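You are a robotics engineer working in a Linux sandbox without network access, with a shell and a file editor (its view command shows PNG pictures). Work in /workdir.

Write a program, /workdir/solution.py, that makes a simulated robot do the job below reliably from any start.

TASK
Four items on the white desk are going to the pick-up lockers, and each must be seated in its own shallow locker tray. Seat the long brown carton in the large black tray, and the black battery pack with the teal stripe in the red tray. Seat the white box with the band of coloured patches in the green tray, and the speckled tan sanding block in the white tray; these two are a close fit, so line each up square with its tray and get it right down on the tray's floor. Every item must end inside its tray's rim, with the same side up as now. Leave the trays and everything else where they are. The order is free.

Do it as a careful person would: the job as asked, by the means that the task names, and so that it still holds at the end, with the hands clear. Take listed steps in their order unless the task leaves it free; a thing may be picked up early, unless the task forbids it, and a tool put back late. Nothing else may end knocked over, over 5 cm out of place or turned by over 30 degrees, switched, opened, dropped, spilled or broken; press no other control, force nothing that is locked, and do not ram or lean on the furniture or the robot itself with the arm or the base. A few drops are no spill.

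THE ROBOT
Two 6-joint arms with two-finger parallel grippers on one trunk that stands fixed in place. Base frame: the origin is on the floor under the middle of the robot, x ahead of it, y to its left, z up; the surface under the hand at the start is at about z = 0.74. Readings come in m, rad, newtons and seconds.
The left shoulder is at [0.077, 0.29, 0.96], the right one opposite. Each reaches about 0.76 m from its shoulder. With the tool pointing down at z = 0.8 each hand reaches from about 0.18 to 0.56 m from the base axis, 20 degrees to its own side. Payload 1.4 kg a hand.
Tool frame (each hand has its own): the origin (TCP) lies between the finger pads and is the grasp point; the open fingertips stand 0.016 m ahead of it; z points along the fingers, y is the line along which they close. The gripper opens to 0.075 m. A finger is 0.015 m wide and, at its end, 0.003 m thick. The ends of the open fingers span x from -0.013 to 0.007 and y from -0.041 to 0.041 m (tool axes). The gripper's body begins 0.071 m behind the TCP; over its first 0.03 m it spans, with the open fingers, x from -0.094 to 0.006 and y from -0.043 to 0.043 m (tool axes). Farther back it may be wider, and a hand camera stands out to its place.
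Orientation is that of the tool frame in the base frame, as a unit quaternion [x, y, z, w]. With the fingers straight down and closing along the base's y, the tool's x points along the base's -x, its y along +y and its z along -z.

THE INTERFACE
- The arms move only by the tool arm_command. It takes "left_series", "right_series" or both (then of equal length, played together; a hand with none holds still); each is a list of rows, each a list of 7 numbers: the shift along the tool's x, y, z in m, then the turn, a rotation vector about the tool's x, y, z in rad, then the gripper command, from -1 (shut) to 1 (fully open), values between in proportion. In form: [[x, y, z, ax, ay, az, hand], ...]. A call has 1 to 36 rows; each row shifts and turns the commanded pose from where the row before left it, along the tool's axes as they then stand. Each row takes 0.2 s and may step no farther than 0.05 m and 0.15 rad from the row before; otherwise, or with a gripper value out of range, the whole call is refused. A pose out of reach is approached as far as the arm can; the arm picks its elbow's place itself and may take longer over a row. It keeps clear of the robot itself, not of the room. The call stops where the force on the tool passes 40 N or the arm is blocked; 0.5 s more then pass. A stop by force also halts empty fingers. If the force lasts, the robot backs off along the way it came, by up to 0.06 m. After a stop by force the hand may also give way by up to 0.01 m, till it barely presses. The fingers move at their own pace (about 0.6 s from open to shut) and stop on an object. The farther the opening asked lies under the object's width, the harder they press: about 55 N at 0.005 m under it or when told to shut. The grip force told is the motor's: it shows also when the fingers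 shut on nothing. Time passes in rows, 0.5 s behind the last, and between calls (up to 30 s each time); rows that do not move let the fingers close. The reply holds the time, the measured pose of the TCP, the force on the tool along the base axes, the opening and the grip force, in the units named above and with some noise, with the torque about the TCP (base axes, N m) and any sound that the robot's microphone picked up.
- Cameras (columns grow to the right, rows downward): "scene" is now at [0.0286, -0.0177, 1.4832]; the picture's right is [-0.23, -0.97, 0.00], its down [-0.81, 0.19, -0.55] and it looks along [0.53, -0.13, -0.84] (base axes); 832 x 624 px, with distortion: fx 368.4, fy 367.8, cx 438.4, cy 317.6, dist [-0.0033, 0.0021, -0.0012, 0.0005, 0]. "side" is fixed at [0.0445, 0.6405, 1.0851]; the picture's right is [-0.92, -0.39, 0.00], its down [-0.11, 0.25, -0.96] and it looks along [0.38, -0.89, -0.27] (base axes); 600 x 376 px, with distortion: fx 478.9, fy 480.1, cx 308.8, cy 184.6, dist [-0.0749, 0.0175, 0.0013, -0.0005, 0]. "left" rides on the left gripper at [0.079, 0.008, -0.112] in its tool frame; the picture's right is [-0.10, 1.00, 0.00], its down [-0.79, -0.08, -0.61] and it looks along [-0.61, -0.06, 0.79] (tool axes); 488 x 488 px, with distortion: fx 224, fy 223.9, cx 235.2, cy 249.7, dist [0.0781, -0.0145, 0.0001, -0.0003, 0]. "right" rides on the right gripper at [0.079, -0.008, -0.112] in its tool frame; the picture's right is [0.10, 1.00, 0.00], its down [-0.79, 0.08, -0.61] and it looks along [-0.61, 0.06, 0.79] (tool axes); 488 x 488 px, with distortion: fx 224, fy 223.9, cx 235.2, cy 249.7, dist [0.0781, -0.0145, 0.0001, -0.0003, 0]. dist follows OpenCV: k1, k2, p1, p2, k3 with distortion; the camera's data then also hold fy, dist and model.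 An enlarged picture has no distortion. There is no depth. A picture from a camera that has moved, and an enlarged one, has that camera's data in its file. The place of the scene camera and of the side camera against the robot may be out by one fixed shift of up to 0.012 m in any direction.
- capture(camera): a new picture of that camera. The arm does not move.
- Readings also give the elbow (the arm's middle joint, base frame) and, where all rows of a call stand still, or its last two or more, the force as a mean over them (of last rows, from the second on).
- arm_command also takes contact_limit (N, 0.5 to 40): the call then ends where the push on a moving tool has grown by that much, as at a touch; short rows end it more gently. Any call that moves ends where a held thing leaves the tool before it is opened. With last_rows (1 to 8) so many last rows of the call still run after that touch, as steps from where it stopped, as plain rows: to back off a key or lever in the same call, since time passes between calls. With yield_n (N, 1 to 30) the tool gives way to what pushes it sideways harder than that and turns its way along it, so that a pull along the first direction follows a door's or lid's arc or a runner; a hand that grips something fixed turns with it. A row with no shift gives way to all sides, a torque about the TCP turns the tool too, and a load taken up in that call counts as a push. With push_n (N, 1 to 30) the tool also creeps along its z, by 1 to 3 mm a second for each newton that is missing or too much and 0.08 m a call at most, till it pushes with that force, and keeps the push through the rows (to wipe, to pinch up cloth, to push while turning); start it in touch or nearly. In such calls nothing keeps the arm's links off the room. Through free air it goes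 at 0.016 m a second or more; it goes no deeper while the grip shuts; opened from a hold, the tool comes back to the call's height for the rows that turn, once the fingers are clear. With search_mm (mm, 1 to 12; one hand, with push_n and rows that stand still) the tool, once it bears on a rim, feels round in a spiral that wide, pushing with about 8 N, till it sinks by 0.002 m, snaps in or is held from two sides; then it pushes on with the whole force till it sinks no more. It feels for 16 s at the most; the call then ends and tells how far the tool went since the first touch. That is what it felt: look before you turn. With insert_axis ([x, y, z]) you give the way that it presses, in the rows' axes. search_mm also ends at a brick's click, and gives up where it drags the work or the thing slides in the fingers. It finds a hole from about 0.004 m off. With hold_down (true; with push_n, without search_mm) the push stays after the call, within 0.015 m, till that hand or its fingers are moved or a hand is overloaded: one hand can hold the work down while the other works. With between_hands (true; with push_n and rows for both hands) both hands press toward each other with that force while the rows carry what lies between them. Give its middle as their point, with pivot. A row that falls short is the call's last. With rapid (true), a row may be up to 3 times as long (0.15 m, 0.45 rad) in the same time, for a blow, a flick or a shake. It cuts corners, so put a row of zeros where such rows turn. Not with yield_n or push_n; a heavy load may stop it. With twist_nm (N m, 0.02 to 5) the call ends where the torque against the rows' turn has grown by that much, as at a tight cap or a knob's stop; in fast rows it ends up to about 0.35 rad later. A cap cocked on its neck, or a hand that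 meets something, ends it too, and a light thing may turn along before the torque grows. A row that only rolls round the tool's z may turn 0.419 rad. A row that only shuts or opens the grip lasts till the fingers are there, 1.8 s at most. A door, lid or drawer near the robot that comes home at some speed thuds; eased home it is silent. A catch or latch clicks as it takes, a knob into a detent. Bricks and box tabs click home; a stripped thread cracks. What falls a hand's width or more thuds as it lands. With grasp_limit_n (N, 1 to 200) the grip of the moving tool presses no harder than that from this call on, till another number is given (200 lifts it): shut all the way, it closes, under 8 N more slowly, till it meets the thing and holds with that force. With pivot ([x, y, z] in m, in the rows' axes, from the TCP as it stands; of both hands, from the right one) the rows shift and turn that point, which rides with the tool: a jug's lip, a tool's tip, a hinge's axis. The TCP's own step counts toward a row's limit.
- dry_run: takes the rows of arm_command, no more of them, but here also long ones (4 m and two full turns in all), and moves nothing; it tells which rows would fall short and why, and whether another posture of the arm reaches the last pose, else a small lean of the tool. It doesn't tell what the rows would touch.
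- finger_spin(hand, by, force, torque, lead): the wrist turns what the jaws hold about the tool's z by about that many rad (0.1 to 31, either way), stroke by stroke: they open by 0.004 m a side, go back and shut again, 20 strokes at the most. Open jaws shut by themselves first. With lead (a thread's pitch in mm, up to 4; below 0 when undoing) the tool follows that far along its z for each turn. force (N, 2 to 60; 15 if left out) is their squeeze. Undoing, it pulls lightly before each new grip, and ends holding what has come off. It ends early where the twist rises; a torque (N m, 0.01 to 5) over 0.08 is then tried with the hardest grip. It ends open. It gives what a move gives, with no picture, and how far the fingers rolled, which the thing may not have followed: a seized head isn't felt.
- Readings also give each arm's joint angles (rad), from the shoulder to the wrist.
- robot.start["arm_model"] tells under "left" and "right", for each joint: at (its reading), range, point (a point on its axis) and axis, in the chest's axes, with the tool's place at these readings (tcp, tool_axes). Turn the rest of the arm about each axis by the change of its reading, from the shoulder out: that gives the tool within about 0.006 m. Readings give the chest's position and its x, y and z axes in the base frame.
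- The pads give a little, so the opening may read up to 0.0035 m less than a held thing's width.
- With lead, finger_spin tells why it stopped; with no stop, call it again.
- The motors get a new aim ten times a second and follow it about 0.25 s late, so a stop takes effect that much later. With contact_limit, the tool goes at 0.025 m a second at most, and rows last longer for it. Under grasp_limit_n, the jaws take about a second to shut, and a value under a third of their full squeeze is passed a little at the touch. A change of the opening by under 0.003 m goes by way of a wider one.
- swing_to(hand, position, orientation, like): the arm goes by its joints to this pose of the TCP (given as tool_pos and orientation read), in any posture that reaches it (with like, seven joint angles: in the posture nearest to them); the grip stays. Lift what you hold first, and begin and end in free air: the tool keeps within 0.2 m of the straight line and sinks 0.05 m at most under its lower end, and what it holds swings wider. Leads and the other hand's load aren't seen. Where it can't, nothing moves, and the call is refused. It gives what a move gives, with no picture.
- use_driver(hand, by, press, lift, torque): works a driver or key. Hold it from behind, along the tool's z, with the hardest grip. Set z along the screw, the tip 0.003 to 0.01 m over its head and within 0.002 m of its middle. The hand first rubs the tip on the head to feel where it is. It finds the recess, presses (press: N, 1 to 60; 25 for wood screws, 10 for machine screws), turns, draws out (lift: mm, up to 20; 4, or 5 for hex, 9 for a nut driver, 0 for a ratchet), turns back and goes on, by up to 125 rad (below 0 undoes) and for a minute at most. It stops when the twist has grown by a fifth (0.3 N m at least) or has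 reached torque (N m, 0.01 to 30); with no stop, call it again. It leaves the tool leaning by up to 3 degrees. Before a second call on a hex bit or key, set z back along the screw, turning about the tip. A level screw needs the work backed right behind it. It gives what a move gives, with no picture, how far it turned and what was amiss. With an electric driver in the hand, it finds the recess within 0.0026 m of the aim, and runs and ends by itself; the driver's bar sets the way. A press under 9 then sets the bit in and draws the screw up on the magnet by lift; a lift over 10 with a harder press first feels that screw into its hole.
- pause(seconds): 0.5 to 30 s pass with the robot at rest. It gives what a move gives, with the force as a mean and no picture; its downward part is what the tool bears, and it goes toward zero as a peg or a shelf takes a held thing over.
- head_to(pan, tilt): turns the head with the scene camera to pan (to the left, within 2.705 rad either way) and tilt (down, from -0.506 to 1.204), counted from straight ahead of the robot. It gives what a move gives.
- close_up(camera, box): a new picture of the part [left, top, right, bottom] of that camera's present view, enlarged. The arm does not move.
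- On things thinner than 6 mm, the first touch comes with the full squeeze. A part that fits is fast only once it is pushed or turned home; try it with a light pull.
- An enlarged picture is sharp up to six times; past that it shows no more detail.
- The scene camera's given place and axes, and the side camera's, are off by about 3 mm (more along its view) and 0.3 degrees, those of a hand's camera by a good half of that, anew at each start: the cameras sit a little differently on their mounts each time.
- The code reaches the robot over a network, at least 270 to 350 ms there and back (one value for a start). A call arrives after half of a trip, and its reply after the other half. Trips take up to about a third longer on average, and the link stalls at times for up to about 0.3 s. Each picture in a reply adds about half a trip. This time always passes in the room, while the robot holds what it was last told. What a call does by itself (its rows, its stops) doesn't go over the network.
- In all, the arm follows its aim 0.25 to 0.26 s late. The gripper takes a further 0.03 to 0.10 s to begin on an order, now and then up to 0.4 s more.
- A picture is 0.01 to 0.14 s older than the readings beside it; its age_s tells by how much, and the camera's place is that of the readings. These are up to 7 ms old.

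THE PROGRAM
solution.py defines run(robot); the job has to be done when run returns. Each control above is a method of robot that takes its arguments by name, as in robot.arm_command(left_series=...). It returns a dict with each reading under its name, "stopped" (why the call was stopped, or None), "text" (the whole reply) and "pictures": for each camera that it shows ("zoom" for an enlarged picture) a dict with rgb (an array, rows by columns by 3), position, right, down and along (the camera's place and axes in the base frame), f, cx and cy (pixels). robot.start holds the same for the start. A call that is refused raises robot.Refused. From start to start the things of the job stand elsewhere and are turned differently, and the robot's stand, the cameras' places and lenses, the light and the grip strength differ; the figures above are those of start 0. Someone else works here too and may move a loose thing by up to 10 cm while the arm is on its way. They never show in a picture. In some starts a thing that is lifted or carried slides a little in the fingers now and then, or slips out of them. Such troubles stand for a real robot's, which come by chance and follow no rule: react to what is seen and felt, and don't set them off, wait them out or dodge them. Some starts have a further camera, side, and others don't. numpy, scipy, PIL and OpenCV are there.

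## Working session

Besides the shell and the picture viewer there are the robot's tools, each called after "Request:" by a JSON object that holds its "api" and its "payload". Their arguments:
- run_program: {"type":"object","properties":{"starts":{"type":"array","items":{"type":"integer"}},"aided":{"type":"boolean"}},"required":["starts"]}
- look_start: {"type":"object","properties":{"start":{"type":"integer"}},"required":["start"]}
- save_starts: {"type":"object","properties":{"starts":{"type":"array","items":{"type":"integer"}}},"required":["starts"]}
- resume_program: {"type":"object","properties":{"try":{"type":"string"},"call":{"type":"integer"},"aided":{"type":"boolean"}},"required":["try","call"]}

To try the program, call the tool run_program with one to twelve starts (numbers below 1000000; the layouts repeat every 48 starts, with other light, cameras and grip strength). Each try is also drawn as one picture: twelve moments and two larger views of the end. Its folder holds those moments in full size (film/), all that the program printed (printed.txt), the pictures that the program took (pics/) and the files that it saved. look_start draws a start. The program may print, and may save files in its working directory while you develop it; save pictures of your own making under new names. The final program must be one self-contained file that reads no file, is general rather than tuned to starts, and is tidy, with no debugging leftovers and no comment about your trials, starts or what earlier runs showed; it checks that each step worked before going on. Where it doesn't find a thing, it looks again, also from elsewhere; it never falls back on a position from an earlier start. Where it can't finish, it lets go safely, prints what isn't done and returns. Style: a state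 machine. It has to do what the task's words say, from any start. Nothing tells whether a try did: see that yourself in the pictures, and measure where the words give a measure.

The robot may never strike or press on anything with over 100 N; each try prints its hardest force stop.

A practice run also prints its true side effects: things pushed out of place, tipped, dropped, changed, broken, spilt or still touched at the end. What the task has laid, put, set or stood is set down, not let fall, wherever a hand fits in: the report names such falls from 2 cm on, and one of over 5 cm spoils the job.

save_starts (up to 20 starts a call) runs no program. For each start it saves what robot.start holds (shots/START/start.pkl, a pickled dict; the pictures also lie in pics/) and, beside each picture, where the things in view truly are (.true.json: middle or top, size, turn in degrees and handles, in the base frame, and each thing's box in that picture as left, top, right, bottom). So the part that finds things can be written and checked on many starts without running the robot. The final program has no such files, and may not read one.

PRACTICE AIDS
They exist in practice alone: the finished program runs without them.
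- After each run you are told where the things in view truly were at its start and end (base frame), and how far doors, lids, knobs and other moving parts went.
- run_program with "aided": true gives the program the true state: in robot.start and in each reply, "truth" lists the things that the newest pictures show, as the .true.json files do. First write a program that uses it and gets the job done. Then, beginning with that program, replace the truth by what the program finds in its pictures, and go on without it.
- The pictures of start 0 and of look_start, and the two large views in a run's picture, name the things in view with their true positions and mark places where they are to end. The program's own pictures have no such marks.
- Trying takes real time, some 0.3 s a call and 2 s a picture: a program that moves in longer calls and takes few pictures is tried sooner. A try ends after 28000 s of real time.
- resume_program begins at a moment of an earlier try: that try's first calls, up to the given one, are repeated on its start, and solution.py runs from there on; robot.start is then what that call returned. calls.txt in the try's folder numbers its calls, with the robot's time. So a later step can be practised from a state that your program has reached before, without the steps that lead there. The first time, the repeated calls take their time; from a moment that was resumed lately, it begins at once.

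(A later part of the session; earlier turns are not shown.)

View /workdir/v/a.png

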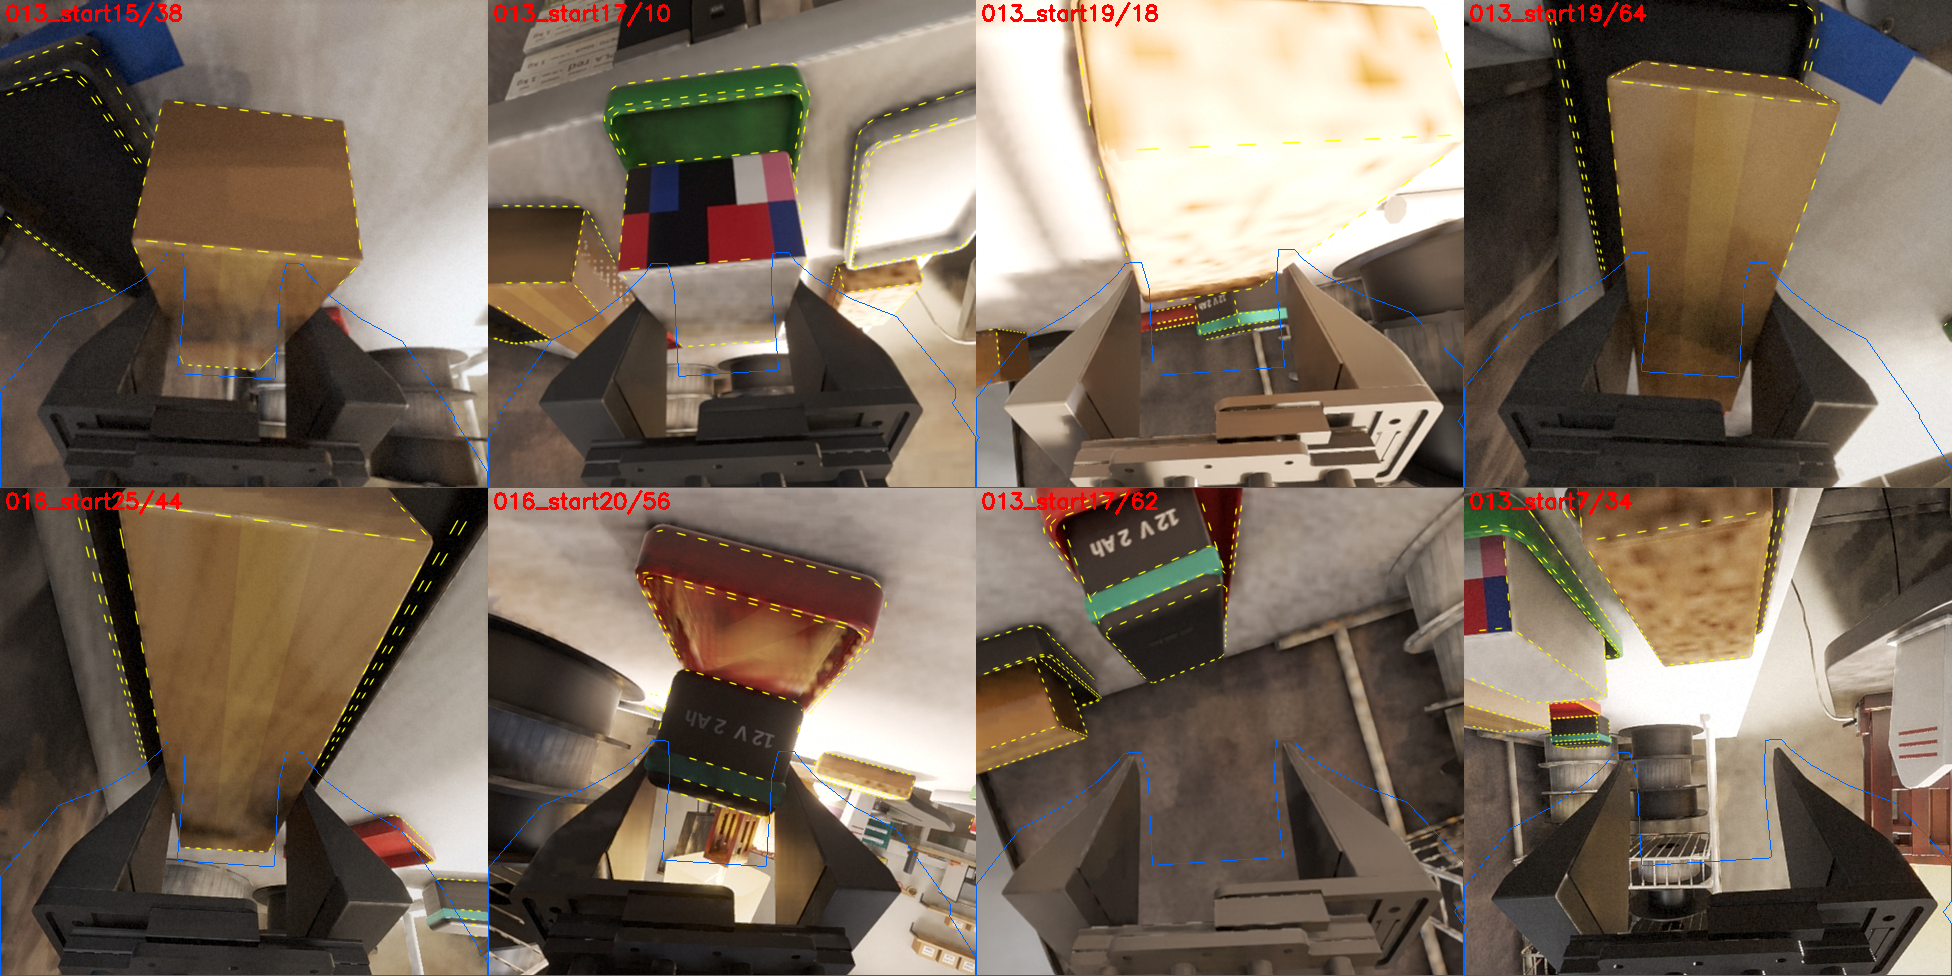

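```bash
cd /workdir && cat build.sh && ls && wc -l src/*.py
```

```text
#!/bin/bash
cd /workdir
if [ "$1" = final ]; then cat src/[a-y]_*.py > solution.py; else cat src/[a-z]_*.py > solution.py; fi
python -c "import ast;ast.parse(open('solution.py').read())" && wc -l solution.py
build.sh
c1.py
cn.py
cn2.py
corner_cases.pkl
cr.py
d1.py
d2.py
d3.py
d4.py
d5.py
dev.py
ed.py
exp1.py
exp2.py
explib.py
fr.py
g1.py
hand_fits.pkl
ih.py
ih2.py
ih3.py
kin.py
ms.py
p1.py
p2.py
p3.py
p4.py
pics
q1.py
q2.py
q3.py
q4.py
r1.py
rl.py
rs.py
rs2.py
runs
s2.py
shots
solution.py
src
src_v1
src_v2
src_v3
src_v4
src_v5
st.py
start0
sv.py
t1.py
t2.py
t3.py
t4.py
t5.py
tab.py
util.py
v
  147 src/a_head.py
  387 src/b_vision.py
  101 src/c_survey.py
   39 src/d_hand.py
  220 src/e_arm.py
  189 src/f_desk.py
  241 src/g_plan.py
  437 src/h_job.py
   95 src/z_dev.py
 1856 total
```

```bash
cd /workdir && cat src/a_head.py src/b_vision.py
```

```text
"""Seat four items in their locker trays.

The head camera maps the desk.  A hand camera, matched against that map, tells where the hand
and the item in it truly are, and the arm is steered by it.  A state machine moves one item at
a time and ends only when a last survey shows every item seated.
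"""
import itertools
from collections import Counter
from dataclasses import dataclass

import cv2
import numpy as np
from scipy.spatial.transform import Rotation

DESK_Z = 0.74
TRAY_WALL = 0.003
TRAY_FLOOR = 0.004
UP = np.array([0.0, 0.0, 1.0])


@dataclass(frozen=True)
class Shape:
    """Length, width and height of a thing, the radii of its upright, upper and lower edges, how far its
    colour tells it from its surroundings (0 to 1), and the heights of lines that run round its sides."""
    size: tuple
    corner: float
    upper: float
    lower: float
    distinct: float
    hollow: bool = False
    lines: tuple = ()

    @property
    def band(self):
        """The height at which the colour of the sides is judged."""
        return np.mean(self.lines) if self.lines else 0.67 * self.size[2]


SHAPES = {
    "carton": Shape((0.160, 0.058, 0.052), 0.0007, 0.0007, 0.0005, 0.4),
    "battery": Shape((0.080, 0.056, 0.050), 0.006, 0.0055, 0.0055, 0.15, lines=(0.0345, 0.0435)),
    "white box": Shape((0.100, 0.060, 0.045), 0.0012, 0.0012, 0.0012, 0.0),
    "sanding block": Shape((0.110, 0.062, 0.030), 0.0025, 0.0025, 0.0025, 0.2),
    "black tray": Shape((0.200, 0.110, 0.020), 0.008, 0.0014, 0.005, 0.5, True),
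    "red tray": Shape((0.120, 0.080, 0.016), 0.008, 0.0014, 0.005, 0.5, True),
    "green tray": Shape((0.120, 0.080, 0.016), 0.008, 0.0014, 0.005, 0.5, True),
    "white tray": Shape((0.120, 0.080, 0.016), 0.008, 0.0007, 0.0035, 0.0, True),
}
TRAY_OF = {"carton": "black tray", "white box": "green tray",
           "sanding block": "white tray", "battery": "red tray"}
CLOSE_FITS = ("white box", "sanding block")
PALE = ("white box", "sanding block", "white tray")    # the lamp's glare can bleach these
SQUEEZE = {"carton": 20, "white box": 28, "sanding block": 40, "battery": 45}    # newtons


# ---------------------------------------------------------------- poses (4 x 4 matrices)

def rot(vector):
    return Rotation.from_rotvec(vector).as_matrix()


def rotvec(matrix):
    return Rotation.from_matrix(matrix).as_rotvec()


def pose(position=(0, 0, 0), axes=None):
    result = np.eye(4)
    result[:3, 3] = position
    if axes is not None:
        result[:3, :3] = axes
    return result


def turned(roll=0.0, pitch=0.0, yaw=0.0):
    """A turn given in degrees: pitch about y, then roll about x, then yaw about z."""
    return pose(axes=Rotation.from_euler("yxz", (pitch, roll, yaw), degrees=True).as_matrix())


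def flat_pose(x, y, yaw, z=DESK_Z):
    return pose((x, y, z), rot(UP * yaw))


def inverse(frame):
    axes = frame[:3, :3].T
    return pose(-axes @ frame[:3, 3], axes)


def apply(frame, points):
    return np.asarray(points) @ frame[:3, :3].T + frame[:3, 3]


def apply_each(frames, points):
    return points @ np.swapaxes(frames[..., :3, :3], -1, -2) + frames[..., None, :3, 3]


def shifted(frame, shift):
    return pose(frame[:3, 3] + shift, frame[:3, :3])


def nudged(frame, step):
    """The frame shifted by step[:3] and turned about its origin by step[3:], in the outer axes."""
    return pose(frame[:3, 3] + step[:3], rot(step[3:]) @ frame[:3, :3])


def offset(frame, origin):
    """The step that nudges origin onto frame."""
    return np.r_[frame[:3, 3] - origin[:3, 3], rotvec(frame[:3, :3] @ origin[:3, :3].T)]


def gap(frame, other):
    """The distance and the angle between two frames."""
    return np.linalg.norm(offset(frame, other).reshape(2, 3), axis=1)


def between(start, end, shift, turn):
    """Poses from start (left out) to end, in steps no longer than given."""
    count = max(1, int(np.ceil(max(gap(start, end) / (shift, turn)))))
    return [nudged(start, offset(end, start) * k / count) for k in range(1, count + 1)]


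def yaw_of(frame):
    return np.arctan2(frame[1, 0], frame[0, 0])


def fold(angle):
    """The angle between two unsigned directions, from -90 to 90 degrees."""
    return (angle + np.pi / 2) % np.pi - np.pi / 2


def spread(shift, turn_degrees):
    """Standard deviations of a pose: three of its place and three of its turn."""
    return np.r_[np.broadcast_to(shift, 3), np.radians(np.broadcast_to(turn_degrees, 3))]


def unit(vectors):
    return vectors / np.maximum(np.linalg.norm(vectors, axis=-1, keepdims=True), 1e-12)


def corners_of(name, frame):
    """A thing's eight corners; those of its underside come first."""
    corners = np.array([(x, y, z) for z in (0, 1) for x in (-0.5, 0.5) for y in (-0.5, 0.5)])
    return apply(frame, corners * SHAPES[name].size)


def without(things, *names):
    return {name: frame for name, frame in things.items() if name not in names}


# ---------------------------------------------------------------- pictures and edge models

class View:
    """An enlarged picture with its camera; the camera's x, y, z are right, down and along.
    mount is the camera's pose on what carries it."""

    def __init__(self, picture, mount=None):
        self.mount = pose() if mount is None else mount
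        self.rgb = np.ascontiguousarray(picture["rgb"]).astype(np.float32)
        self.smooth = cv2.GaussianBlur(self.rgb, (0, 0), 0.8)
        self.focal = float(picture["f"])
        self.centre = np.array([picture["cx"], picture["cy"]], float)
        axes = np.column_stack([picture["right"], picture["down"], picture["along"]])
        self.camera = pose(picture["position"], Rotation.from_matrix(axes).as_matrix())
        self.hidden = np.zeros(self.rgb.shape[:2], np.uint8)
        brightest = np.maximum(np.percentile(self.smooth[::2, ::2, :2], 99.5, axis=(0, 1)), 200)
        self.glare = np.all(self.smooth[..., :2] > brightest - 12, axis=2).astype(np.float32)
        self._colours = {}

    @property
    def carrier(self):
        return self.camera @ inverse(self.mount)

    def project(self, points, camera=None):
        camera = self.camera if camera is None else camera
        local = (np.asarray(points) - camera[:3, 3]) @ camera[:3, :3]
        return self.centre + self.focal * local[..., :2] / np.maximum(local[..., 2:], 1e-3)

    def shows(self, pixels, border=3):
        height, width = self.hidden.shape
        u, v = np.rint(pixels).astype(int).T
        inside = (u >= border) & (u < width - border) & (v >= border) & (v < height - border)
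        return inside & (self.hidden[np.clip(v, 0, height - 1), np.clip(u, 0, width - 1)] == 0)

    def colour(self, name):
        """How much each pixel looks like the named thing, from 0 to 1."""
        if not self._colours:
            self._colours = colour_maps(cv2.GaussianBlur(self.rgb, (0, 0), 1.5))
        return self._colours[name]

    def side_colour(self, name, axis):
        """The same for an item's ends (axis 0) or long sides, which keep their colour where glare bleaches
        its top.  The coloured patches cover both ends of the white box, but only one of its long sides."""
        if name == "white box":
            return 1 - self.colour("carton") if axis else self.colour("patches")
        return self.colour("stripe" if name == "battery" else "carton")


def ramp(values, low, high):
    return np.clip((values - low) / (high - low), 0, 1).astype(np.float32)


def colour_maps(rgb):
    """Colour likelihoods.  The light's tint is taken, for each brightness, from the pale pixels."""
    top = rgb.max(axis=2)
    pale = rgb.min(axis=2) > 0.72 * top
    levels, tints = [], []
    for level in range(60, 256, 15):
        band = rgb[::2, ::2][(pale & (np.abs(top - level) < 12))[::2, ::2]]
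        if len(band) > 150:
            levels.append(level)
            tints.append(np.median(band / band.max(axis=1, keepdims=True), axis=0))
    if levels:
        rgb = rgb / np.dstack([np.interp(top, levels, channel) for channel in np.transpose(tints)])
    red, green, blue = np.moveaxis(rgb.astype(np.float32), 2, 0)
    top = rgb.max(axis=2) + 8
    vivid = 1 - (rgb.min(axis=2) + 8) / top
    warmth = (red - blue) / top
    yellowish = ramp((green - blue) / (np.abs(red - blue) + 3), 0.15, 0.3) * ramp(red - green, -4, 2)
    brown = yellowish * ramp(warmth, 0.25, 0.4)
    white = ramp(vivid, 0.3, 0.15) * ramp(top, 50, 80) * ramp(red - blue, 30, 15)
    teal = (np.minimum(green, blue * 1.25) - red) / top * ramp((green - blue) / top, -0.1, 0)
    shaded = ramp(top / cv2.dilate(top, np.ones((31, 31))), 0.8, 0.6)
    return {
        "carton": brown,
        "sanding block": yellowish * ramp(red - blue, 5, 14) * ramp(top, 90, 140),
        "battery": np.maximum(ramp(top, 225, 165) * ramp(vivid, 0.45, 0.3), ramp(teal, 0.1, 0.25)),
        "stripe": np.maximum(ramp(teal, 0.0, 0.1), ramp(top, 36, 24)),
        "white box": white,
        "patches": np.maximum.reduce([ramp(vivid, 0.08, 0.18), ramp(top, 110, 70), shaded]) * (1 - brown),
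        "black tray": ramp(top, 85, 55) * ramp(vivid, 0.5, 0.35),
        "red tray": ramp((red - np.maximum(green, blue)) / top, 0.4, 0.55),
        "green tray": ramp((green - np.maximum(red, blue)) / top, 0.15, 0.3),
        "white tray": white,
    }


def sample(image, pixels):
    grid = np.asarray(pixels, np.float32).reshape(-1, pixels.shape[-2], 2)
    values = cv2.remap(image, grid, None, cv2.INTER_LINEAR, borderMode=cv2.BORDER_REPLICATE)
    return values.reshape(pixels.shape[:-1] + image.shape[2:])


class EdgeModel:
    """Short pieces of a thing's edges, about the middle of its underside."""
    PIECE = 0.007

    def __init__(self, shape):
        half, height = np.array(shape.size[:2]) / 2, shape.size[2]
        walls = []
        for axis, sign in itertools.product((0, 1), (-1, 1)):
            out = sign * np.eye(3)[axis]
            walls.append((out * half[axis], np.eye(3)[1 - axis] * (half[1 - axis] - shape.corner - 0.001), out))
        if shape.corner > 0.005:
            for angle in np.radians(np.arange(22.5, 360, 45)):
                out = np.array([np.cos(angle), np.sin(angle), 0])
                centre = np.sign(out) * np.r_[half - shape.corner, 0]
                walls.append((centre + out * shape.corner * 0.98, np.cross(UP, out) * shape.corner * 0.35, out))
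        edges = []
        for foot, reach, out in walls:
            edges.append((foot + UP * height, reach, UP, out, shape.upper, True))
            edges.append((foot, reach, -UP, out, shape.lower, True))
            edges += [(foot + UP * z, reach, out, out, 0.0, False) for z in shape.lines]
            if shape.hollow:
                edges.append((foot - out * TRAY_WALL + UP * height, reach, UP, -out, shape.upper, False))
        if not shape.hollow:
            for x, y in itertools.product((-1, 1), repeat=2):
                edges.append(((x * half[0], y * half[1], height / 2), UP * (height / 2 - shape.upper - 0.001),
                              (x, 0, 0), (0, y, 0), shape.corner, True))
        rows = []
        for middle, reach, *rest in edges:
            count = max(1, round(2 * np.linalg.norm(reach) / self.PIECE))
            rows += [np.hstack([middle + reach * ((2 * k + 1) / count - 1), reach / count, *rest])
                     for k in range(count)]
        self.point, self.half_piece, self.face_a, self.face_b, self.radius, outer = np.split(
            np.array(rows), [3, 6, 9, 12, 13], axis=1)
        self.distinct = outer[:, 0] * shape.distinct
        grid = np.array(list(itertools.product(np.linspace(-0.8, 0.8, 7), np.linspace(-0.75, 0.75, 5))))
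        self.top = np.c_[grid * half, np.full(len(grid), TRAY_FLOOR if shape.hollow else height)]
        self.sides, self.side_normals = np.stack([(foot + along * reach + UP * shape.band, out)
                                                  for foot, reach, out in walls[:4]
                                                  for along in np.linspace(-0.8, 0.8, 9)], axis=1)

    def seen_from(self, eye):
        """Which pieces face the eye, where their rounded edges appear, how crisp they are,
        and how surely the thing's colour ends at them."""
        sight = unit(eye - self.point)
        a = np.sum(sight * self.face_a, axis=1, keepdims=True)
        b = np.sum(sight * self.face_b, axis=1, keepdims=True)
        crease = (a > 0) & (b > 0)
        normal = unit(np.where(crease, self.face_a + self.face_b, np.abs(b) * self.face_a + np.abs(a) * self.face_b))
        points = self.point + self.radius * (normal - self.face_a - self.face_b)
        crisp = np.where(crease, 1 / (1 + (self.radius / 0.002) ** 2), 1.0)
        return (np.maximum(a, b) > 0.06)[:, 0], points, crisp[:, 0], self.distinct * ~crease[:, 0]


MODELS = {name: EdgeModel(shape) for name, shape in SHAPES.items()}


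def solids(name):
    """The boxes (low corner, high corner) that make up a thing."""
    length, width, height = SHAPES[name].size
    x, y, w = length / 2, width / 2, TRAY_WALL
    if not SHAPES[name].hollow:
        return [((-x, -y, 0), (x, y, height))]
    return [((-x, -y, 0), (w - x, y, height)), ((x - w, -y, 0), (x, y, height)),
            ((-x, -y, 0), (x, w - y, height)), ((-x, y - w, 0), (x, y, height))]


def covered(points, eye, things):
    """Which points lie behind one of the things (name: pose), seen from the eye."""
    result = np.zeros(len(points), bool)
    for name, frame in things.items():
        local = inverse(frame)
        start, end = apply(local, points), apply(local, eye)
        way = np.where(np.abs(end - start) < 1e-9, 1e-9, end - start)
        grow = 0.0 if SHAPES[name].hollow else 0.0008
        for low, high in solids(name):
            a, b = (np.array(low) - grow - start) / way, (np.array(high) + grow - start) / way
            near, far = np.minimum(a, b).max(axis=1), np.maximum(a, b).min(axis=1)
            result |= (near < far) & (far > 0) & (near < 1)
    return result


class Pieces:
    """The edge pieces of some things (name: pose) that a view shows, and the picture's edges beside them."""

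    def __init__(self, view, camera, things, occluders):
        parts = []
        everything = {**occluders, **things}
        for index, (name, frame) in enumerate(things.items()):
            model = MODELS[name]
            keep, points, crisp, distinct = model.seen_from(apply(inverse(frame), camera[:3, 3]))
            world = apply(frame, points)
            first, last = (view.project(apply(frame, points + s * model.half_piece), camera) for s in (-1, 1))
            keep &= view.shows(first) & view.shows(last) & (np.linalg.norm(last - first, axis=1) > 2)
            keep &= (world - camera[:3, 3]) @ camera[:3, 2] > 0.02
            if keep.any():
                keep &= ~covered(world, camera[:3, 3], without(everything, name))
            normal = unit(last - first) @ np.array([[0.0, 1.0], [-1.0, 0.0]])
            middle = view.project(apply(frame, UP * SHAPES[name].size[2] / 2), camera)
            normal *= np.where(np.sum(normal * (first - middle), axis=1, keepdims=True) < 0, -1, 1)
            parts.append([part[keep] for part in (np.full(len(keep), index), points, world, crisp, distinct,
                                                  (last - first) / 2, normal)])
        (self.owner, self.points, self.world, self.crisp, self.distinct,
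         self.tangent, self.normal) = map(np.concatenate, zip(*parts))
        self.pixels = view.project(self.world, camera)
        self.view, self.names = view, list(things)
        self.places = self.strength = None

    def __len__(self):
        return len(self.points)

    def search(self, reach):
        """Finds the edges within reach pixels across each piece: their places and strengths."""
        across = np.arange(-reach - 4, reach + 5, dtype=float)
        along = np.linspace(-1, 1, 7)
        grid = (self.pixels[:, None, None] + along[:, None, None] * self.tangent[:, None, None]
                + across[:, None] * self.normal[:, None, None])
        profile = sample(self.view.smooth, grid).mean(axis=1)
        slope = (profile[:, 2:] - profile[:, :-2]) / 2
        size = np.sqrt(np.mean(slope ** 2, axis=2))
        sharp = np.sqrt(np.mean((slope[:, 3:-3] - (slope[:, :-6] + slope[:, 6:]) / 2) ** 2, axis=2))
        before, here, after = size[:, 2:-4], size[:, 3:-3], size[:, 4:-2]
        contrast = np.minimum(here, sharp) * ((here > before) & (here >= after))
        strength = contrast ** 2 / (contrast ** 2 + 1.0) * (0.55 + 0.45 * contrast / (contrast + 8))
        for index in np.unique(self.owner[self.distinct > 0]):
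            own = self.owner == index
            colour = sample(self.view.colour(self.names[index]), grid[own, 3])
            ends_here = ramp(colour[:, 1:-7] - colour[:, 7:-1], 0.0, 0.5)
            strength[own] *= 1 - self.distinct[own, None] * (1 - ends_here)
        places = across[4:-4] + np.clip((after - before) / (2 * (2 * here - before - after) + 1e-6), -0.5, 0.5)
        best = np.argsort(-strength, axis=1)[:, :10]
        self.places = np.take_along_axis(places, best, 1)
        self.strength = np.take_along_axis(strength, best, 1)

    def slopes(self, world, camera, origin):
        """Pixels that each piece moves across itself for a nudge of its thing about the origin."""
        local = apply(inverse(camera), world)
        depth = local[:, 2:]
        slope = np.c_[self.normal, -np.sum(self.normal * local[:, :2] / depth, axis=1)]
        slope = slope * self.view.focal / depth @ camera[:3, :3].T
        return np.c_[slope, np.cross(world - origin, slope)]


@dataclass
class Guess:
    """A pose to be refined, with the pose expected beforehand and its spread."""
    pose: np.ndarray
    spread: np.ndarray
    prior: np.ndarray = None

    def __post_init__(self):
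        if self.prior is None:
            self.prior = self.pose


FIXED = spread(1e-6, 1e-4)


def best_step(pieces, slopes, deviation):
    """An annealed random search for the nudge that puts the most pieces on strong edges."""
    random = np.random.default_rng(0)
    typical = np.sqrt(np.mean((slopes * deviation) ** 2) * 6)
    reach = int(np.clip(3 * typical, 6, 50))
    pieces.search(reach)
    ticks = np.arange(-reach - 2, reach + 2.25, 0.5)
    steps = random.normal(size=(2500, 6)) * deviation
    steps[0] = 0
    rows = np.arange(len(pieces))
    for width in np.geomspace(max(1.5, typical / 4), 1.1, 5):
        nearness = np.exp(-0.5 * ((ticks[:, None] - pieces.places[:, None]) / width) ** 2)
        table = ((pieces.strength[:, None] ** 2 * nearness).max(axis=2) * pieces.crisp[:, None]).astype(np.float32)
        table[:, [0, -1]] = 0
        columns = np.clip((steps @ slopes.T - ticks[0]) * 2 + 0.5, 0, len(ticks) - 1).astype(int)
        score = table[rows, columns].mean(axis=1) - 0.002 * np.sum((steps / deviation) ** 2, axis=1)
        parents = steps[np.argsort(-score)[:50]]
        firmness = slopes.T @ slopes / len(pieces) / (0.5 * width) ** 2 + np.diag(4 / deviation ** 2)
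        scatter = np.linalg.inv(np.linalg.cholesky(firmness))
        steps = np.vstack([parents, np.repeat(parents, 24, axis=0) + random.normal(size=(1200, 6)) @ scatter])
    return parents[0]


def seek_thing(view, camera, name, frame, deviation, occluders):
    pieces = Pieces(view, camera, {name: frame}, occluders)
    if len(pieces) < 6:
        return frame
    return nudged(frame, best_step(pieces, pieces.slopes(pieces.world, camera, frame[:3, 3]), deviation))


def seek_carrier(view, carrier, deviation, things, occluders):
    camera = carrier @ view.mount
    pieces = Pieces(view, camera, things, occluders)
    if len(pieces) < 6:
        return carrier
    return nudged(carrier, best_step(pieces, -pieces.slopes(pieces.world, camera, carrier[:3, 3]), deviation))


def fit_edges(view, carrier, guesses, occluders, widths=(1.6, 1.0)):
    """Refines the guesses for the camera's carrier and the things together, in place, until the things'
    edges lie on those of the picture.  widths: the blur (pixels) allowed in each round."""
    unknowns = [carrier] + list(guesses.values())
    stiffness = np.concatenate([1 / guess.spread ** 2 for guess in unknowns])
    for width in widths:
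        things = {name: guess.pose for name, guess in guesses.items()}
        pieces = Pieces(view, carrier.pose @ view.mount, things, occluders)
        if not len(pieces):
            return
        pieces.search(int(2.5 * width + 2))
        for _ in range(4):
            camera = carrier.pose @ view.mount
            frames = np.array([guess.pose for guess in unknowns[1:]])[pieces.owner]
            world = np.einsum("nij,nj->ni", frames[:, :3, :3], pieces.points) + frames[:, :3, 3]
            moved = np.sum((view.project(world, camera) - pieces.pixels) * pieces.normal, axis=1)
            misses = pieces.places - moved[:, None]
            odds = pieces.strength ** 2 * np.exp(-0.5 * (misses / width) ** 2)
            total = odds.sum(axis=1) + 1e-12
            weight = pieces.crisp * total / (total + 0.08) / (width ** 2 + 0.5)
            rows = np.zeros((len(pieces), len(unknowns), 6))
            rows[:, 0] = -pieces.slopes(world, camera, carrier.pose[:3, 3])
            rows[np.arange(len(pieces)), pieces.owner + 1] = pieces.slopes(world, camera, frames[:, :3, 3])
            rows = rows.reshape(len(pieces), -1)
            pull = stiffness * np.concatenate([offset(guess.prior, guess.pose) for guess in unknowns])
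            pull += rows.T @ (weight * (odds * misses).sum(axis=1) / total)
            steps = np.linalg.solve(np.diag(stiffness) + rows.T @ (rows * weight[:, None]), pull)
            for guess, step in zip(unknowns, steps.reshape(-1, 6)):
                guess.pose = nudged(guess.pose, step)


@dataclass
class Match:
    """How well a thing fits a picture: the shares of its edges and of its colour that are found,
    and how many of its edge pieces are in sight."""
    edges: float
    colour: float
    count: float

    @property
    def score(self):
        return self.edges * min(1.0, 0.4 + self.colour)

    @property
    def certainty(self):
        return self.score * min(1.0, self.count / 25)


def colour_share(view, camera, name, frame, occluders):
    """The share of a thing that shows its colour.  An item is judged by its sides as well as by its top,
    which is left out where the lamp bleaches it or, at a flat angle, is mirrored in it."""
    model, eye = MODELS[name], apply(inverse(frame), camera[:3, 3])
    top, sides = (view.project(apply(frame, points), camera) for points in (model.top, model.sides))

    def share(colour, points, weights):
        world = apply(frame, points)
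        weights = weights * view.shows(view.project(world, camera))
        weights = weights * ~covered(world, camera[:3, 3], without(occluders, name))
        return float(np.average(colour, weights=weights)) if np.count_nonzero(weights) > 4 else 1.0

    top_colour, unbleached = sample(view.colour(name), top), (sample(view.glare, top) < 0.5) | (name not in PALE)
    if SHAPES[name].hollow:
        filled = any(TRAY_OF.get(item) == name and np.linalg.norm((place - frame)[:2, 3]) < 0.03
                     for item, place in occluders.items())
        return 1.0 if filled else share(top_colour, model.top, unbleached)
    side_colour = np.where(model.side_normals[:, 0], *(sample(view.side_colour(name, axis), sides) for axis in (0, 1)))
    facing = np.sum(unit(eye - model.sides) * model.side_normals, axis=1)
    return min(share(top_colour, model.top, unbleached & (unit(eye - model.top)[:, 2] > 0.62)),
               share(side_colour, model.sides, np.maximum(facing - 0.2, 0)))


def match(view, camera, name, frame, occluders):
    pieces = Pieces(view, camera, {name: frame}, occluders)
    if len(pieces) < 4:
        return Match(0.0, 0.0, 0.0)
    pieces.search(4)
    found, weights = (pieces.strength * np.exp(-0.5 * (pieces.places / 1.3) ** 2)).max(axis=1), pieces.crisp
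    if name in TRAY_OF:
        bleached = np.minimum(*(sample(view.glare, pieces.pixels + way * pieces.normal) for way in (-4, 4)))
        weights = weights * (1 - 0.65 * bleached)
    return Match(float(np.average(found, weights=weights)), colour_share(view, camera, name, frame, occluders),
                 float(weights.sum()))


def settle_on_edges(view, carrier, name, frame, deviation, occluders):
    """The best pose of one thing near the given one, and how well it fits."""
    camera = carrier @ view.mount
    guess = Guess(seek_thing(view, camera, name, frame, deviation, occluders), 2 * deviation, frame)
    fit_edges(view, Guess(carrier, FIXED), {name: guess}, occluders)
    return guess.pose, match(view, camera, name, guess.pose, occluders)


def level_spread(shift, turn_degrees):
    return spread((shift, shift, 1e-6), (1e-4, 1e-4, turn_degrees))


def fill_hull(mask, pixels):
    cv2.fillConvexPoly(mask, cv2.convexHull(np.rint(np.clip(pixels, -5000, 5000)).astype(np.int32)), 1)
```

```bash
cd /workdir && ./build.sh && cat src/c_survey.py src/d_hand.py src/e_arm.py
```

```text
1856 solution.py

# ---------------------------------------------------------------- finding things from the head camera

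class TopView:
    """A level square of the room, seen from above and turned by any angle."""
    MIDDLE = np.array([0.52, -0.05])
    CELL = 0.002
    SIZE = 400

    def __init__(self, view, z):
        ticks = (np.arange(self.SIZE) - self.SIZE / 2) * self.CELL
        x, y = np.meshgrid(ticks + self.MIDDLE[0], ticks + self.MIDDLE[1])
        self.points = np.stack([x, y, np.full_like(x, z)], axis=-1)
        self.pixels = view.project(self.points)
        self.rgb = sample(cv2.GaussianBlur(view.rgb, (0, 0), 1.0), self.pixels)

    def turned(self, image, yaw):
        half = self.SIZE / 2
        matrix = cv2.getRotationMatrix2D((half, half), np.degrees(yaw), 1.0)
        return cv2.warpAffine(image, matrix, (self.SIZE, self.SIZE), borderMode=cv2.BORDER_REPLICATE)

    def place(self, column, row, yaw):
        cells = np.array([column - self.SIZE / 2, row - self.SIZE / 2, 0])
        return self.MIDDLE + (rot(UP * yaw) @ cells)[:2] * self.CELL


def find_desk_corner(view):
    """The desk's near left corner, where two long edges between its pale top and the dark floor meet."""
    top = TopView(view, DESK_Z)
    light = cv2.blur(top.rgb.min(axis=2), (3, 3))
    light = light / (light + 80)
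    step = np.array([[-1, 0, 0, 0, 0, 0, 1]], np.float32)
    front_edge = cv2.blur(cv2.filter2D(light, -1, step), (1, 165), anchor=(0, 164))
    left_edge = cv2.blur(cv2.filter2D(light, -1, -step.T), (150, 1), anchor=(0, 0))
    inside = cv2.blur(light, (150, 120), anchor=(0, 119))
    before, beside = cv2.blur(light, (20, 120), anchor=(19, 119)), cv2.blur(light, (110, 15), anchor=(0, 0))
    score = np.prod(np.maximum([front_edge, left_edge, inside - before, inside - beside], 0), axis=0)
    _, best, _, (column, row) = cv2.minMaxLoc(cv2.GaussianBlur(score * (top.points[..., 1] > -0.1), (0, 0), 2))
    return top.place(column, row, 0.0) if best > 0.0008 else None


class OutlineFinder:
    """Searches the whole desk for the outline and colour of a thing that stands flat on it."""
    YAWS = np.radians(np.arange(-90, 90, 4.0))
    KERNEL = np.array([[0.25, -0.25, -0.5, 0, 0.5, 0.25, -0.25]], np.float32)

    def __init__(self, view, inset):
        self.view, self.inset = view, inset
        self.levels = {}

    def level(self, z):
        """The top view at this height and, for each yaw, its edges across x and across y.
        Glare counts as a faint edge, since it may hide one."""
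        if z not in self.levels:
            top, edges = TopView(self.view, z), []
            faint = 1.5 * sample(self.view.glare, top.pixels)
            for yaw in self.YAWS:
                image, least = top.turned(top.rgb, yaw), top.turned(faint, yaw)
                slopes = (cv2.filter2D(cv2.blur(image, (1, 7)), -1, self.KERNEL),
                          cv2.filter2D(cv2.blur(image, (7, 1)), -1, self.KERNEL.T))
                sizes = [np.maximum(cv2.transform(np.abs(slope), np.full((1, 3), 1 / 3)), least) for slope in slopes]
                edges.append([(255 * size / (size + 4)).astype(np.uint8) for size in sizes])
            self.levels[z] = top, edges
        return self.levels[z]

    def candidates(self, name, count, taken):
        """The likeliest poses.  taken marks pixels that belong to something else."""
        view, size, is_item = self.view, SHAPES[name].size, name in TRAY_OF
        (_, foot_edges), (top, top_edges) = self.level(DESK_Z), self.level(DESK_Z + size[2])
        colour = sample(np.maximum(view.colour(name), view.glare * (is_item and name in PALE)) * (taken == 0), top.pixels)
        band = TopView(view, DESK_Z + SHAPES[name].band).pixels
        side_colours = [cv2.dilate(sample(view.side_colour(name, axis), band), np.ones((3, 3))) for axis in (0, 1)]
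        allowed = (self.inset(top.points) > 0).astype(np.float32)
        halves = [int(round(side / 2 / top.CELL)) for side in size[:2]]
        cells = np.arange(top.SIZE, dtype=np.float32) - top.SIZE / 2
        ranked = []
        for yaw, upper, lower in zip(self.YAWS, top_edges, foot_edges):
            eye = rot(-UP * yaw)[:2, :2] @ (view.camera[:2, 3] - top.MIDDLE) / top.CELL
            outline, outline_length, sides, sides_length = 0, 0, 0, 1e-3
            for axis in (0, 1):
                span = 2 * halves[1 - axis] - 7
                lines = [cv2.blur(image.astype(np.float32), (1, span) if axis == 0 else (span, 1))
                         for image in (upper[axis], lower[axis], top.turned(side_colours[axis], yaw))]
                for sign in (-1, 1):
                    faces_eye = np.expand_dims(sign * (eye[axis] - cells) > halves[axis] + 40, axis).astype(np.float32)
                    upper_line, lower_line, side = (np.roll(line, -sign * halves[axis], 1 - axis) for line in lines)
                    outline, outline_length = outline + upper_line + lower_line * faces_eye, outline_length + faces_eye + 1
                    sides, sides_length = sides + side * faces_eye, sides_length + faces_eye
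            fill = cv2.blur(top.turned(colour, yaw), (2 * halves[0] - 3, 2 * halves[1] - 3))
            if is_item:
                fill = np.minimum(fill, 0.25 + sides / sides_length)
            score = outline / outline_length * np.minimum(1, 1.3 * fill) * top.turned(allowed, yaw)
            for _ in range(3):
                _, best, _, (column, row) = cv2.minMaxLoc(score)
                ranked.append((best, *top.place(column, row, yaw), yaw))
                cv2.circle(score, (column, row), 8, 0, -1)
        chosen = []
        for _, x, y, yaw in sorted(ranked, reverse=True):
            if all(np.hypot(x - cx, y - cy) > 0.008 or abs(fold(yaw - cyaw)) > 0.2 for cx, cy, cyaw in chosen):
                chosen.append((x, y, yaw))
        return [flat_pose(*candidate) for candidate in chosen[:count]]


# ---------------------------------------------------------------- the gripper's shape (tool axes)

FULL_OPENING = 0.075
FINGER_FRONT = 0.007
# Cuts across a finger: their z, the x of the slanted back edge, and the finger's thickness.
FINGER_SECTIONS = ((0.016, -0.010, 0.003), (0.006, -0.021, 0.005), (-0.008, -0.036, 0.010),
                   (-0.024, -0.053, 0.020), (-0.036, -0.066, 0.032), (-0.066, -0.094, 0.034))


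def finger_outline(opening, side):
    return np.array([[(x, side * (opening / 2 + y), z) for x in (back, FINGER_FRONT) for y in (0, thickness)]
                     for z, back, thickness in FINGER_SECTIONS])


def hand_spheres(opening):
    """Rows of x, y, z and radius that outline the fingers, the gripper's body and its camera."""
    fingers = np.vstack([finger_outline(opening, side).reshape(-1, 3) for side in (-1, 1)])
    body = [(x, y, -0.09, 0.02) for x in (-0.076, -0.044, -0.012) for y in (-0.028, 0, 0.028)]
    rest = [(-0.044, 0, -0.13, 0.038), (-0.044, 0, -0.166, 0.04), (0.04, 0, -0.125, 0.01), (0.088, 0, -0.123, 0.02)]
    return np.vstack([np.c_[fingers, np.zeros(len(fingers))], body, rest])


def hide(view, hulls, angle=0.02):
    """Marks the part of a hand camera's view that some convex bodies cover, and an angle round them."""
    mask, margin = np.zeros_like(view.hidden), 2 * int(view.focal * angle) + 1
    for hull in hulls:
        fill_hull(mask, view.project(hull, view.mount))
    view.hidden |= cv2.dilate(mask, np.ones((margin, margin), np.uint8))


def hide_palm(view):
    hide(view, [list(itertools.product((-0.094, 0.014), (-0.055, 0.055), (-0.062, -0.10)))])


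def hide_fingers(view, opening):
    outlines = [finger_outline(opening, side) for side in (-1, 1)]
    hide(view, [np.vstack(pair) for sections in outlines for pair in zip(sections, sections[1:])])


# ---------------------------------------------------------------- the arms

class Kinematics:
    """One arm in closed form.  Joint values here are: swing, shoulder pitch from upright, elbow bend,
    wrist pitch, wrist side angle and tool roll."""
    SHOULDER_OUT = 0.02
    UPPER_ARM = 0.264
    FOREARM = np.hypot(0.245, 0.06)
    FOREARM_RISE = np.arctan2(0.06, 0.245)
    WRIST = 0.074
    WRIST_IN_TOOL = np.array([-0.044, 0.0, -0.1664])
    LOW = np.array([-1.6, -1.50, FOREARM_RISE + 0.1, -1.53, -1.5, -2.05])
    HIGH = np.array([1.6, 2.03, 3.0, 1.53, 1.5, 2.05])

    def __init__(self, base):
        self.base = np.asarray(base, float)

    def solve(self, tools):
        """Joint values for tool poses, and by how much each pose lies within the stretched arm's reach."""
        x, z = tools[..., :3, 0], tools[..., :3, 2]
        wrist = tools[..., :3, 3] + tools[..., :3, :3] @ self.WRIST_IN_TOOL - self.base
        swing = np.arctan2(wrist[..., 1], wrist[..., 0])
        outward = np.stack([np.cos(swing), np.sin(swing), 0 * swing], axis=-1)
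        sideways = np.cross(UP, outward)
        pitch = np.arctan2(-z[..., 2], np.sum(z * outward, axis=-1))
        side = np.arcsin(np.clip(np.sum(z * sideways, axis=-1), -1, 1))
        under = -np.sin(pitch)[..., None] * outward - np.cos(pitch)[..., None] * UP
        roll = np.arctan2(np.sum(np.cross(under, x) * z, axis=-1), np.sum(under * x, axis=-1))
        out = np.hypot(wrist[..., 0], wrist[..., 1]) - self.SHOULDER_OUT - self.WRIST * np.cos(pitch)
        up = wrist[..., 2] + self.WRIST * np.sin(pitch)
        cosine = (out ** 2 + up ** 2 - self.UPPER_ARM ** 2 - self.FOREARM ** 2) / (2 * self.UPPER_ARM * self.FOREARM)
        bend = np.arccos(np.clip(cosine, -1, 1))
        shoulder = np.arctan2(out, up) - np.arctan2(self.FOREARM * np.sin(bend),
                                                    self.UPPER_ARM + self.FOREARM * np.cos(bend))
        elbow = bend + self.FOREARM_RISE
        joints = np.stack([swing, shoulder, elbow, pitch - shoulder - elbow + np.pi / 2, side, roll], axis=-1)
        return joints, self.UPPER_ARM + self.FOREARM - np.hypot(out, up)

    def play(self, joints):
        """The angle between the joints and the nearest end of their ranges; the straight elbow doesn't count."""
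        return np.minimum(np.delete(joints - self.LOW, 2, axis=-1).min(axis=-1), (self.HIGH - joints).min(axis=-1))

    def links(self, joints):
        """The places of the elbow and of the wrist's pitch joint."""
        swing, shoulder, elbow = np.moveaxis(joints[..., :3, None], -2, 0)
        outward = np.concatenate([np.cos(swing), np.sin(swing), 0 * swing], axis=-1)
        forearm = shoulder + elbow - self.FOREARM_RISE
        elbow_at = (self.base + outward * (self.SHOULDER_OUT + self.UPPER_ARM * np.sin(shoulder))
                    + UP * self.UPPER_ARM * np.cos(shoulder))
        return elbow_at, elbow_at + self.FOREARM * (outward * np.sin(forearm) + UP * np.cos(forearm))

    def tool(self, joints):
        wrist = rot(UP * joints[0]) @ rot([0, joints[1:4].sum() - np.pi / 2, 0])
        axes = wrist @ rot(UP * joints[4]) @ rot([0, np.pi / 2, 0]) @ rot(UP * joints[5])
        return pose(self.links(joints)[1] + wrist[:, 0] * self.WRIST - axes @ self.WRIST_IN_TOOL, axes)


class Halted(Exception):
    """A move ended early."""


class Arm:
    """Steers one arm by its true pose, which is its reading plus the error last seen by its camera."""
    PARKED = np.array([0.0, -0.9, 2.12, 1.13, 0.0, 0.0])
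    FRICTION = np.radians([0.19, 0.68, 0.34, 0.28, 0.2, 0.21])    # how far each moving joint trails its aim
    MOST_SAG = 0.1
    MOST_FORCE = 22
    FULL_REACH = 0.0035    # reach to spare; as the elbow straightens, the force readings become useless
    EASY_REACH = 0.008
    CLOSE_UP = [44, 0, 444, 340]

    def __init__(self, robot, side):
        self.robot, self.side, self.reply = robot, side, robot.start
        points = np.array(robot.start["arm_model"][side]["point"]) + robot.start["chest position"]
        self.kinematics = Kinematics((*points[0, :2], points[1, 2]))
        self.mount = inverse(self.reading) @ View(robot.start["pictures"][side]).camera
        self.command, self.grip = self.reading, 1.0
        self.error, self.sag = np.zeros(6), np.zeros(6)
        self.last_seen = None    # the reading at which the camera last found the tool's true pose
        self.located = self.parked = self.settled = False

    @property
    def reading(self):
        axes = Rotation.from_quat(self.reply[self.side + "_orientation"]).as_matrix()
        return pose(self.reply[self.side + "_tool_pos"], axes)

    @property
    def tool(self):
        return nudged(self.reading, self.error)

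    @property
    def opening(self):
        return self.reply[self.side + "_grip_width"]

    def as_read(self, tools):
        """What the readings would be with the tool truly at these poses."""
        readings = np.array(tools)
        readings[..., :3, 3] -= self.error[:3]
        readings[..., :3, :3] = rot(-self.error[3:]) @ readings[..., :3, :3]
        return readings

    def solve(self, tools):
        """Joint values that bring the tool truly to these poses, and the reach to spare."""
        return self.kinematics.solve(self.as_read(tools))

    def drawn_in(self, tools, spare=EASY_REACH):
        """The poses, moved toward the shoulder where they leave less reach to spare than given."""
        tools = np.array(tools)
        for _ in range(4):
            excess = np.maximum(spare - self.solve(tools)[1], 0)
            tools[..., :3, 3] += unit((self.kinematics.base - tools[..., :3, 3]) * (1, 1, 0)) * excess[..., None]
        return tools

    def joint_path(self, *stations):
        """Poses on straight lines through the given joint values."""
        return [nudged(self.kinematics.tool(joints), self.error) for start, end in zip(stations, stations[1:])
                for joints in np.linspace(start, end, 2 + int(np.abs(end - start).max() / 0.08))[1:]]

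    def send(self, commands, **options):
        stations = [self.command]
        for command in commands:
            stations += between(stations[-1], command, 0.045, 0.14)
        self.settled = False
        for first in range(0, len(stations) - 1, 36):
            batch = stations[first:first + 37]
            rows = [[*offset(inverse(start) @ end, pose()).tolist(), self.grip] for start, end in zip(batch, batch[1:])]
            self.reply = self.robot.arm_command(**{self.side + "_series": rows}, **options)
            self.command = batch[-1]
            fell_short = any("out of reach" in key for key in self.reply)
            if self.reply["stopped"] or (fell_short and gap(self.command, self.reading)[0] > 0.05):
                self.command = self.reading
                raise Halted(self.reply["stopped"] or "out of reach")

    def follow(self, path, **options):
        """Moves along true poses.  Each soft joint is aimed ahead by its sag and by its friction,
        and turns slowly under a load, so that the tool doesn't dip."""
        self.settle()
        here = self.kinematics.solve(self.reading)[0]
        lag = self.kinematics.solve(self.command)[0] - here
        self.sag = self.sag.clip(lag - self.FRICTION, lag + self.FRICTION).clip(-self.MOST_SAG, self.MOST_SAG)
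        lead, commands, pace = lag - self.sag, [], 0.03 if self.grip < 0 else 0.09
        for station in self.solve(path)[0]:
            lead = np.clip(lead + self.FRICTION * (station - here) / 0.003, -self.FRICTION, self.FRICTION)
            commands += [self.kinematics.tool(np.clip(joints + self.sag + lead, Kinematics.LOW, Kinematics.HIGH))
                         for joints in np.linspace(here, station, 2 + int(np.abs(station - here)[1:4].max() / pace))[1:]]
            here = station
        self.parked = False
        self.send(commands, **options)
        self.settle()
        if np.linalg.norm(self.reply[self.side + "_wrist_force"]) > self.MOST_FORCE:
            self.relax()
            raise Halted("the hand presses on something")

    def move_to(self, tool, step=0.015, **options):
        self.settle()
        self.follow(between(self.tool, self.drawn_in(tool, self.FULL_REACH), step, 4 * step), **options)

    def rise(self, height):
        self.settle()
        self.steer(self.drawn_in(shifted(self.tool, UP * height)), 0.008, 0.01, 2)

    def relax(self):
        """Aims the motors at where the tool is, so that it neither presses nor bears its load."""
        self.settle()
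        self.send([self.reading])
        self.sag = np.zeros(6)

    def settle(self):
        """Waits until the arm stands still."""
        for _ in range(8):
            if self.settled:
                return
            before = self.reading
            self.reply = self.robot.pause(seconds=0.5)
            self.settled = np.all(gap(before, self.reading) < (0.0005, 0.004))

    def steer(self, tool, tolerance, step=0.006, rounds=3, **options):
        """Moves to a pose, and corrects by the readings until it is within the tolerance."""
        tool = self.drawn_in(tool, self.FULL_REACH)
        for _ in range(rounds):
            self.settle()
            if np.all(gap(tool, self.tool) < (tolerance, 8 * tolerance)):
                return
            self.move_to(tool, step, **options)
            if "contact_limit" in options and self.tool[2, 3] > tool[2, 3] + 0.021:
                self.relax()
                raise Halted("the hand rests on something")

    def set_opening(self, opening, **options):
        self.grip = float(np.clip(2 * opening / FULL_OPENING - 1, -1, 1))
        self.send([self.command], **options)
        self.settle()

    def open_to(self, opening):
        """Opens the fingers.  If something stops them from outside, they give way again so as not to lift it."""
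        self.set_opening(opening)
        if self.opening < opening - 0.002:
            self.set_opening(self.opening - 0.0035)

    def park(self):
        """Folds the arm straight back toward its shoulder, then swings it out of the head camera's view."""
        if not self.parked:
            self.settle()
            joints = self.solve(self.tool)[0]
            self.follow(self.joint_path(joints, np.r_[joints[0], self.PARKED[1:]], self.PARKED))
            self.parked = True
            self.settle()
            if gap(self.command, self.reading)[0] > 0.008:
                self.command = self.reading

    def picture(self):
        """A view from the hand's camera, placed by the true pose of the tool."""
        self.settle()
        self.reply = {**self.reply, **self.robot.close_up(camera=self.side, box=self.CLOSE_UP)}
        view = View(self.reply["pictures"]["zoom"], self.mount)
        view.camera = self.tool @ self.mount
        hide_palm(view)
        return view
```

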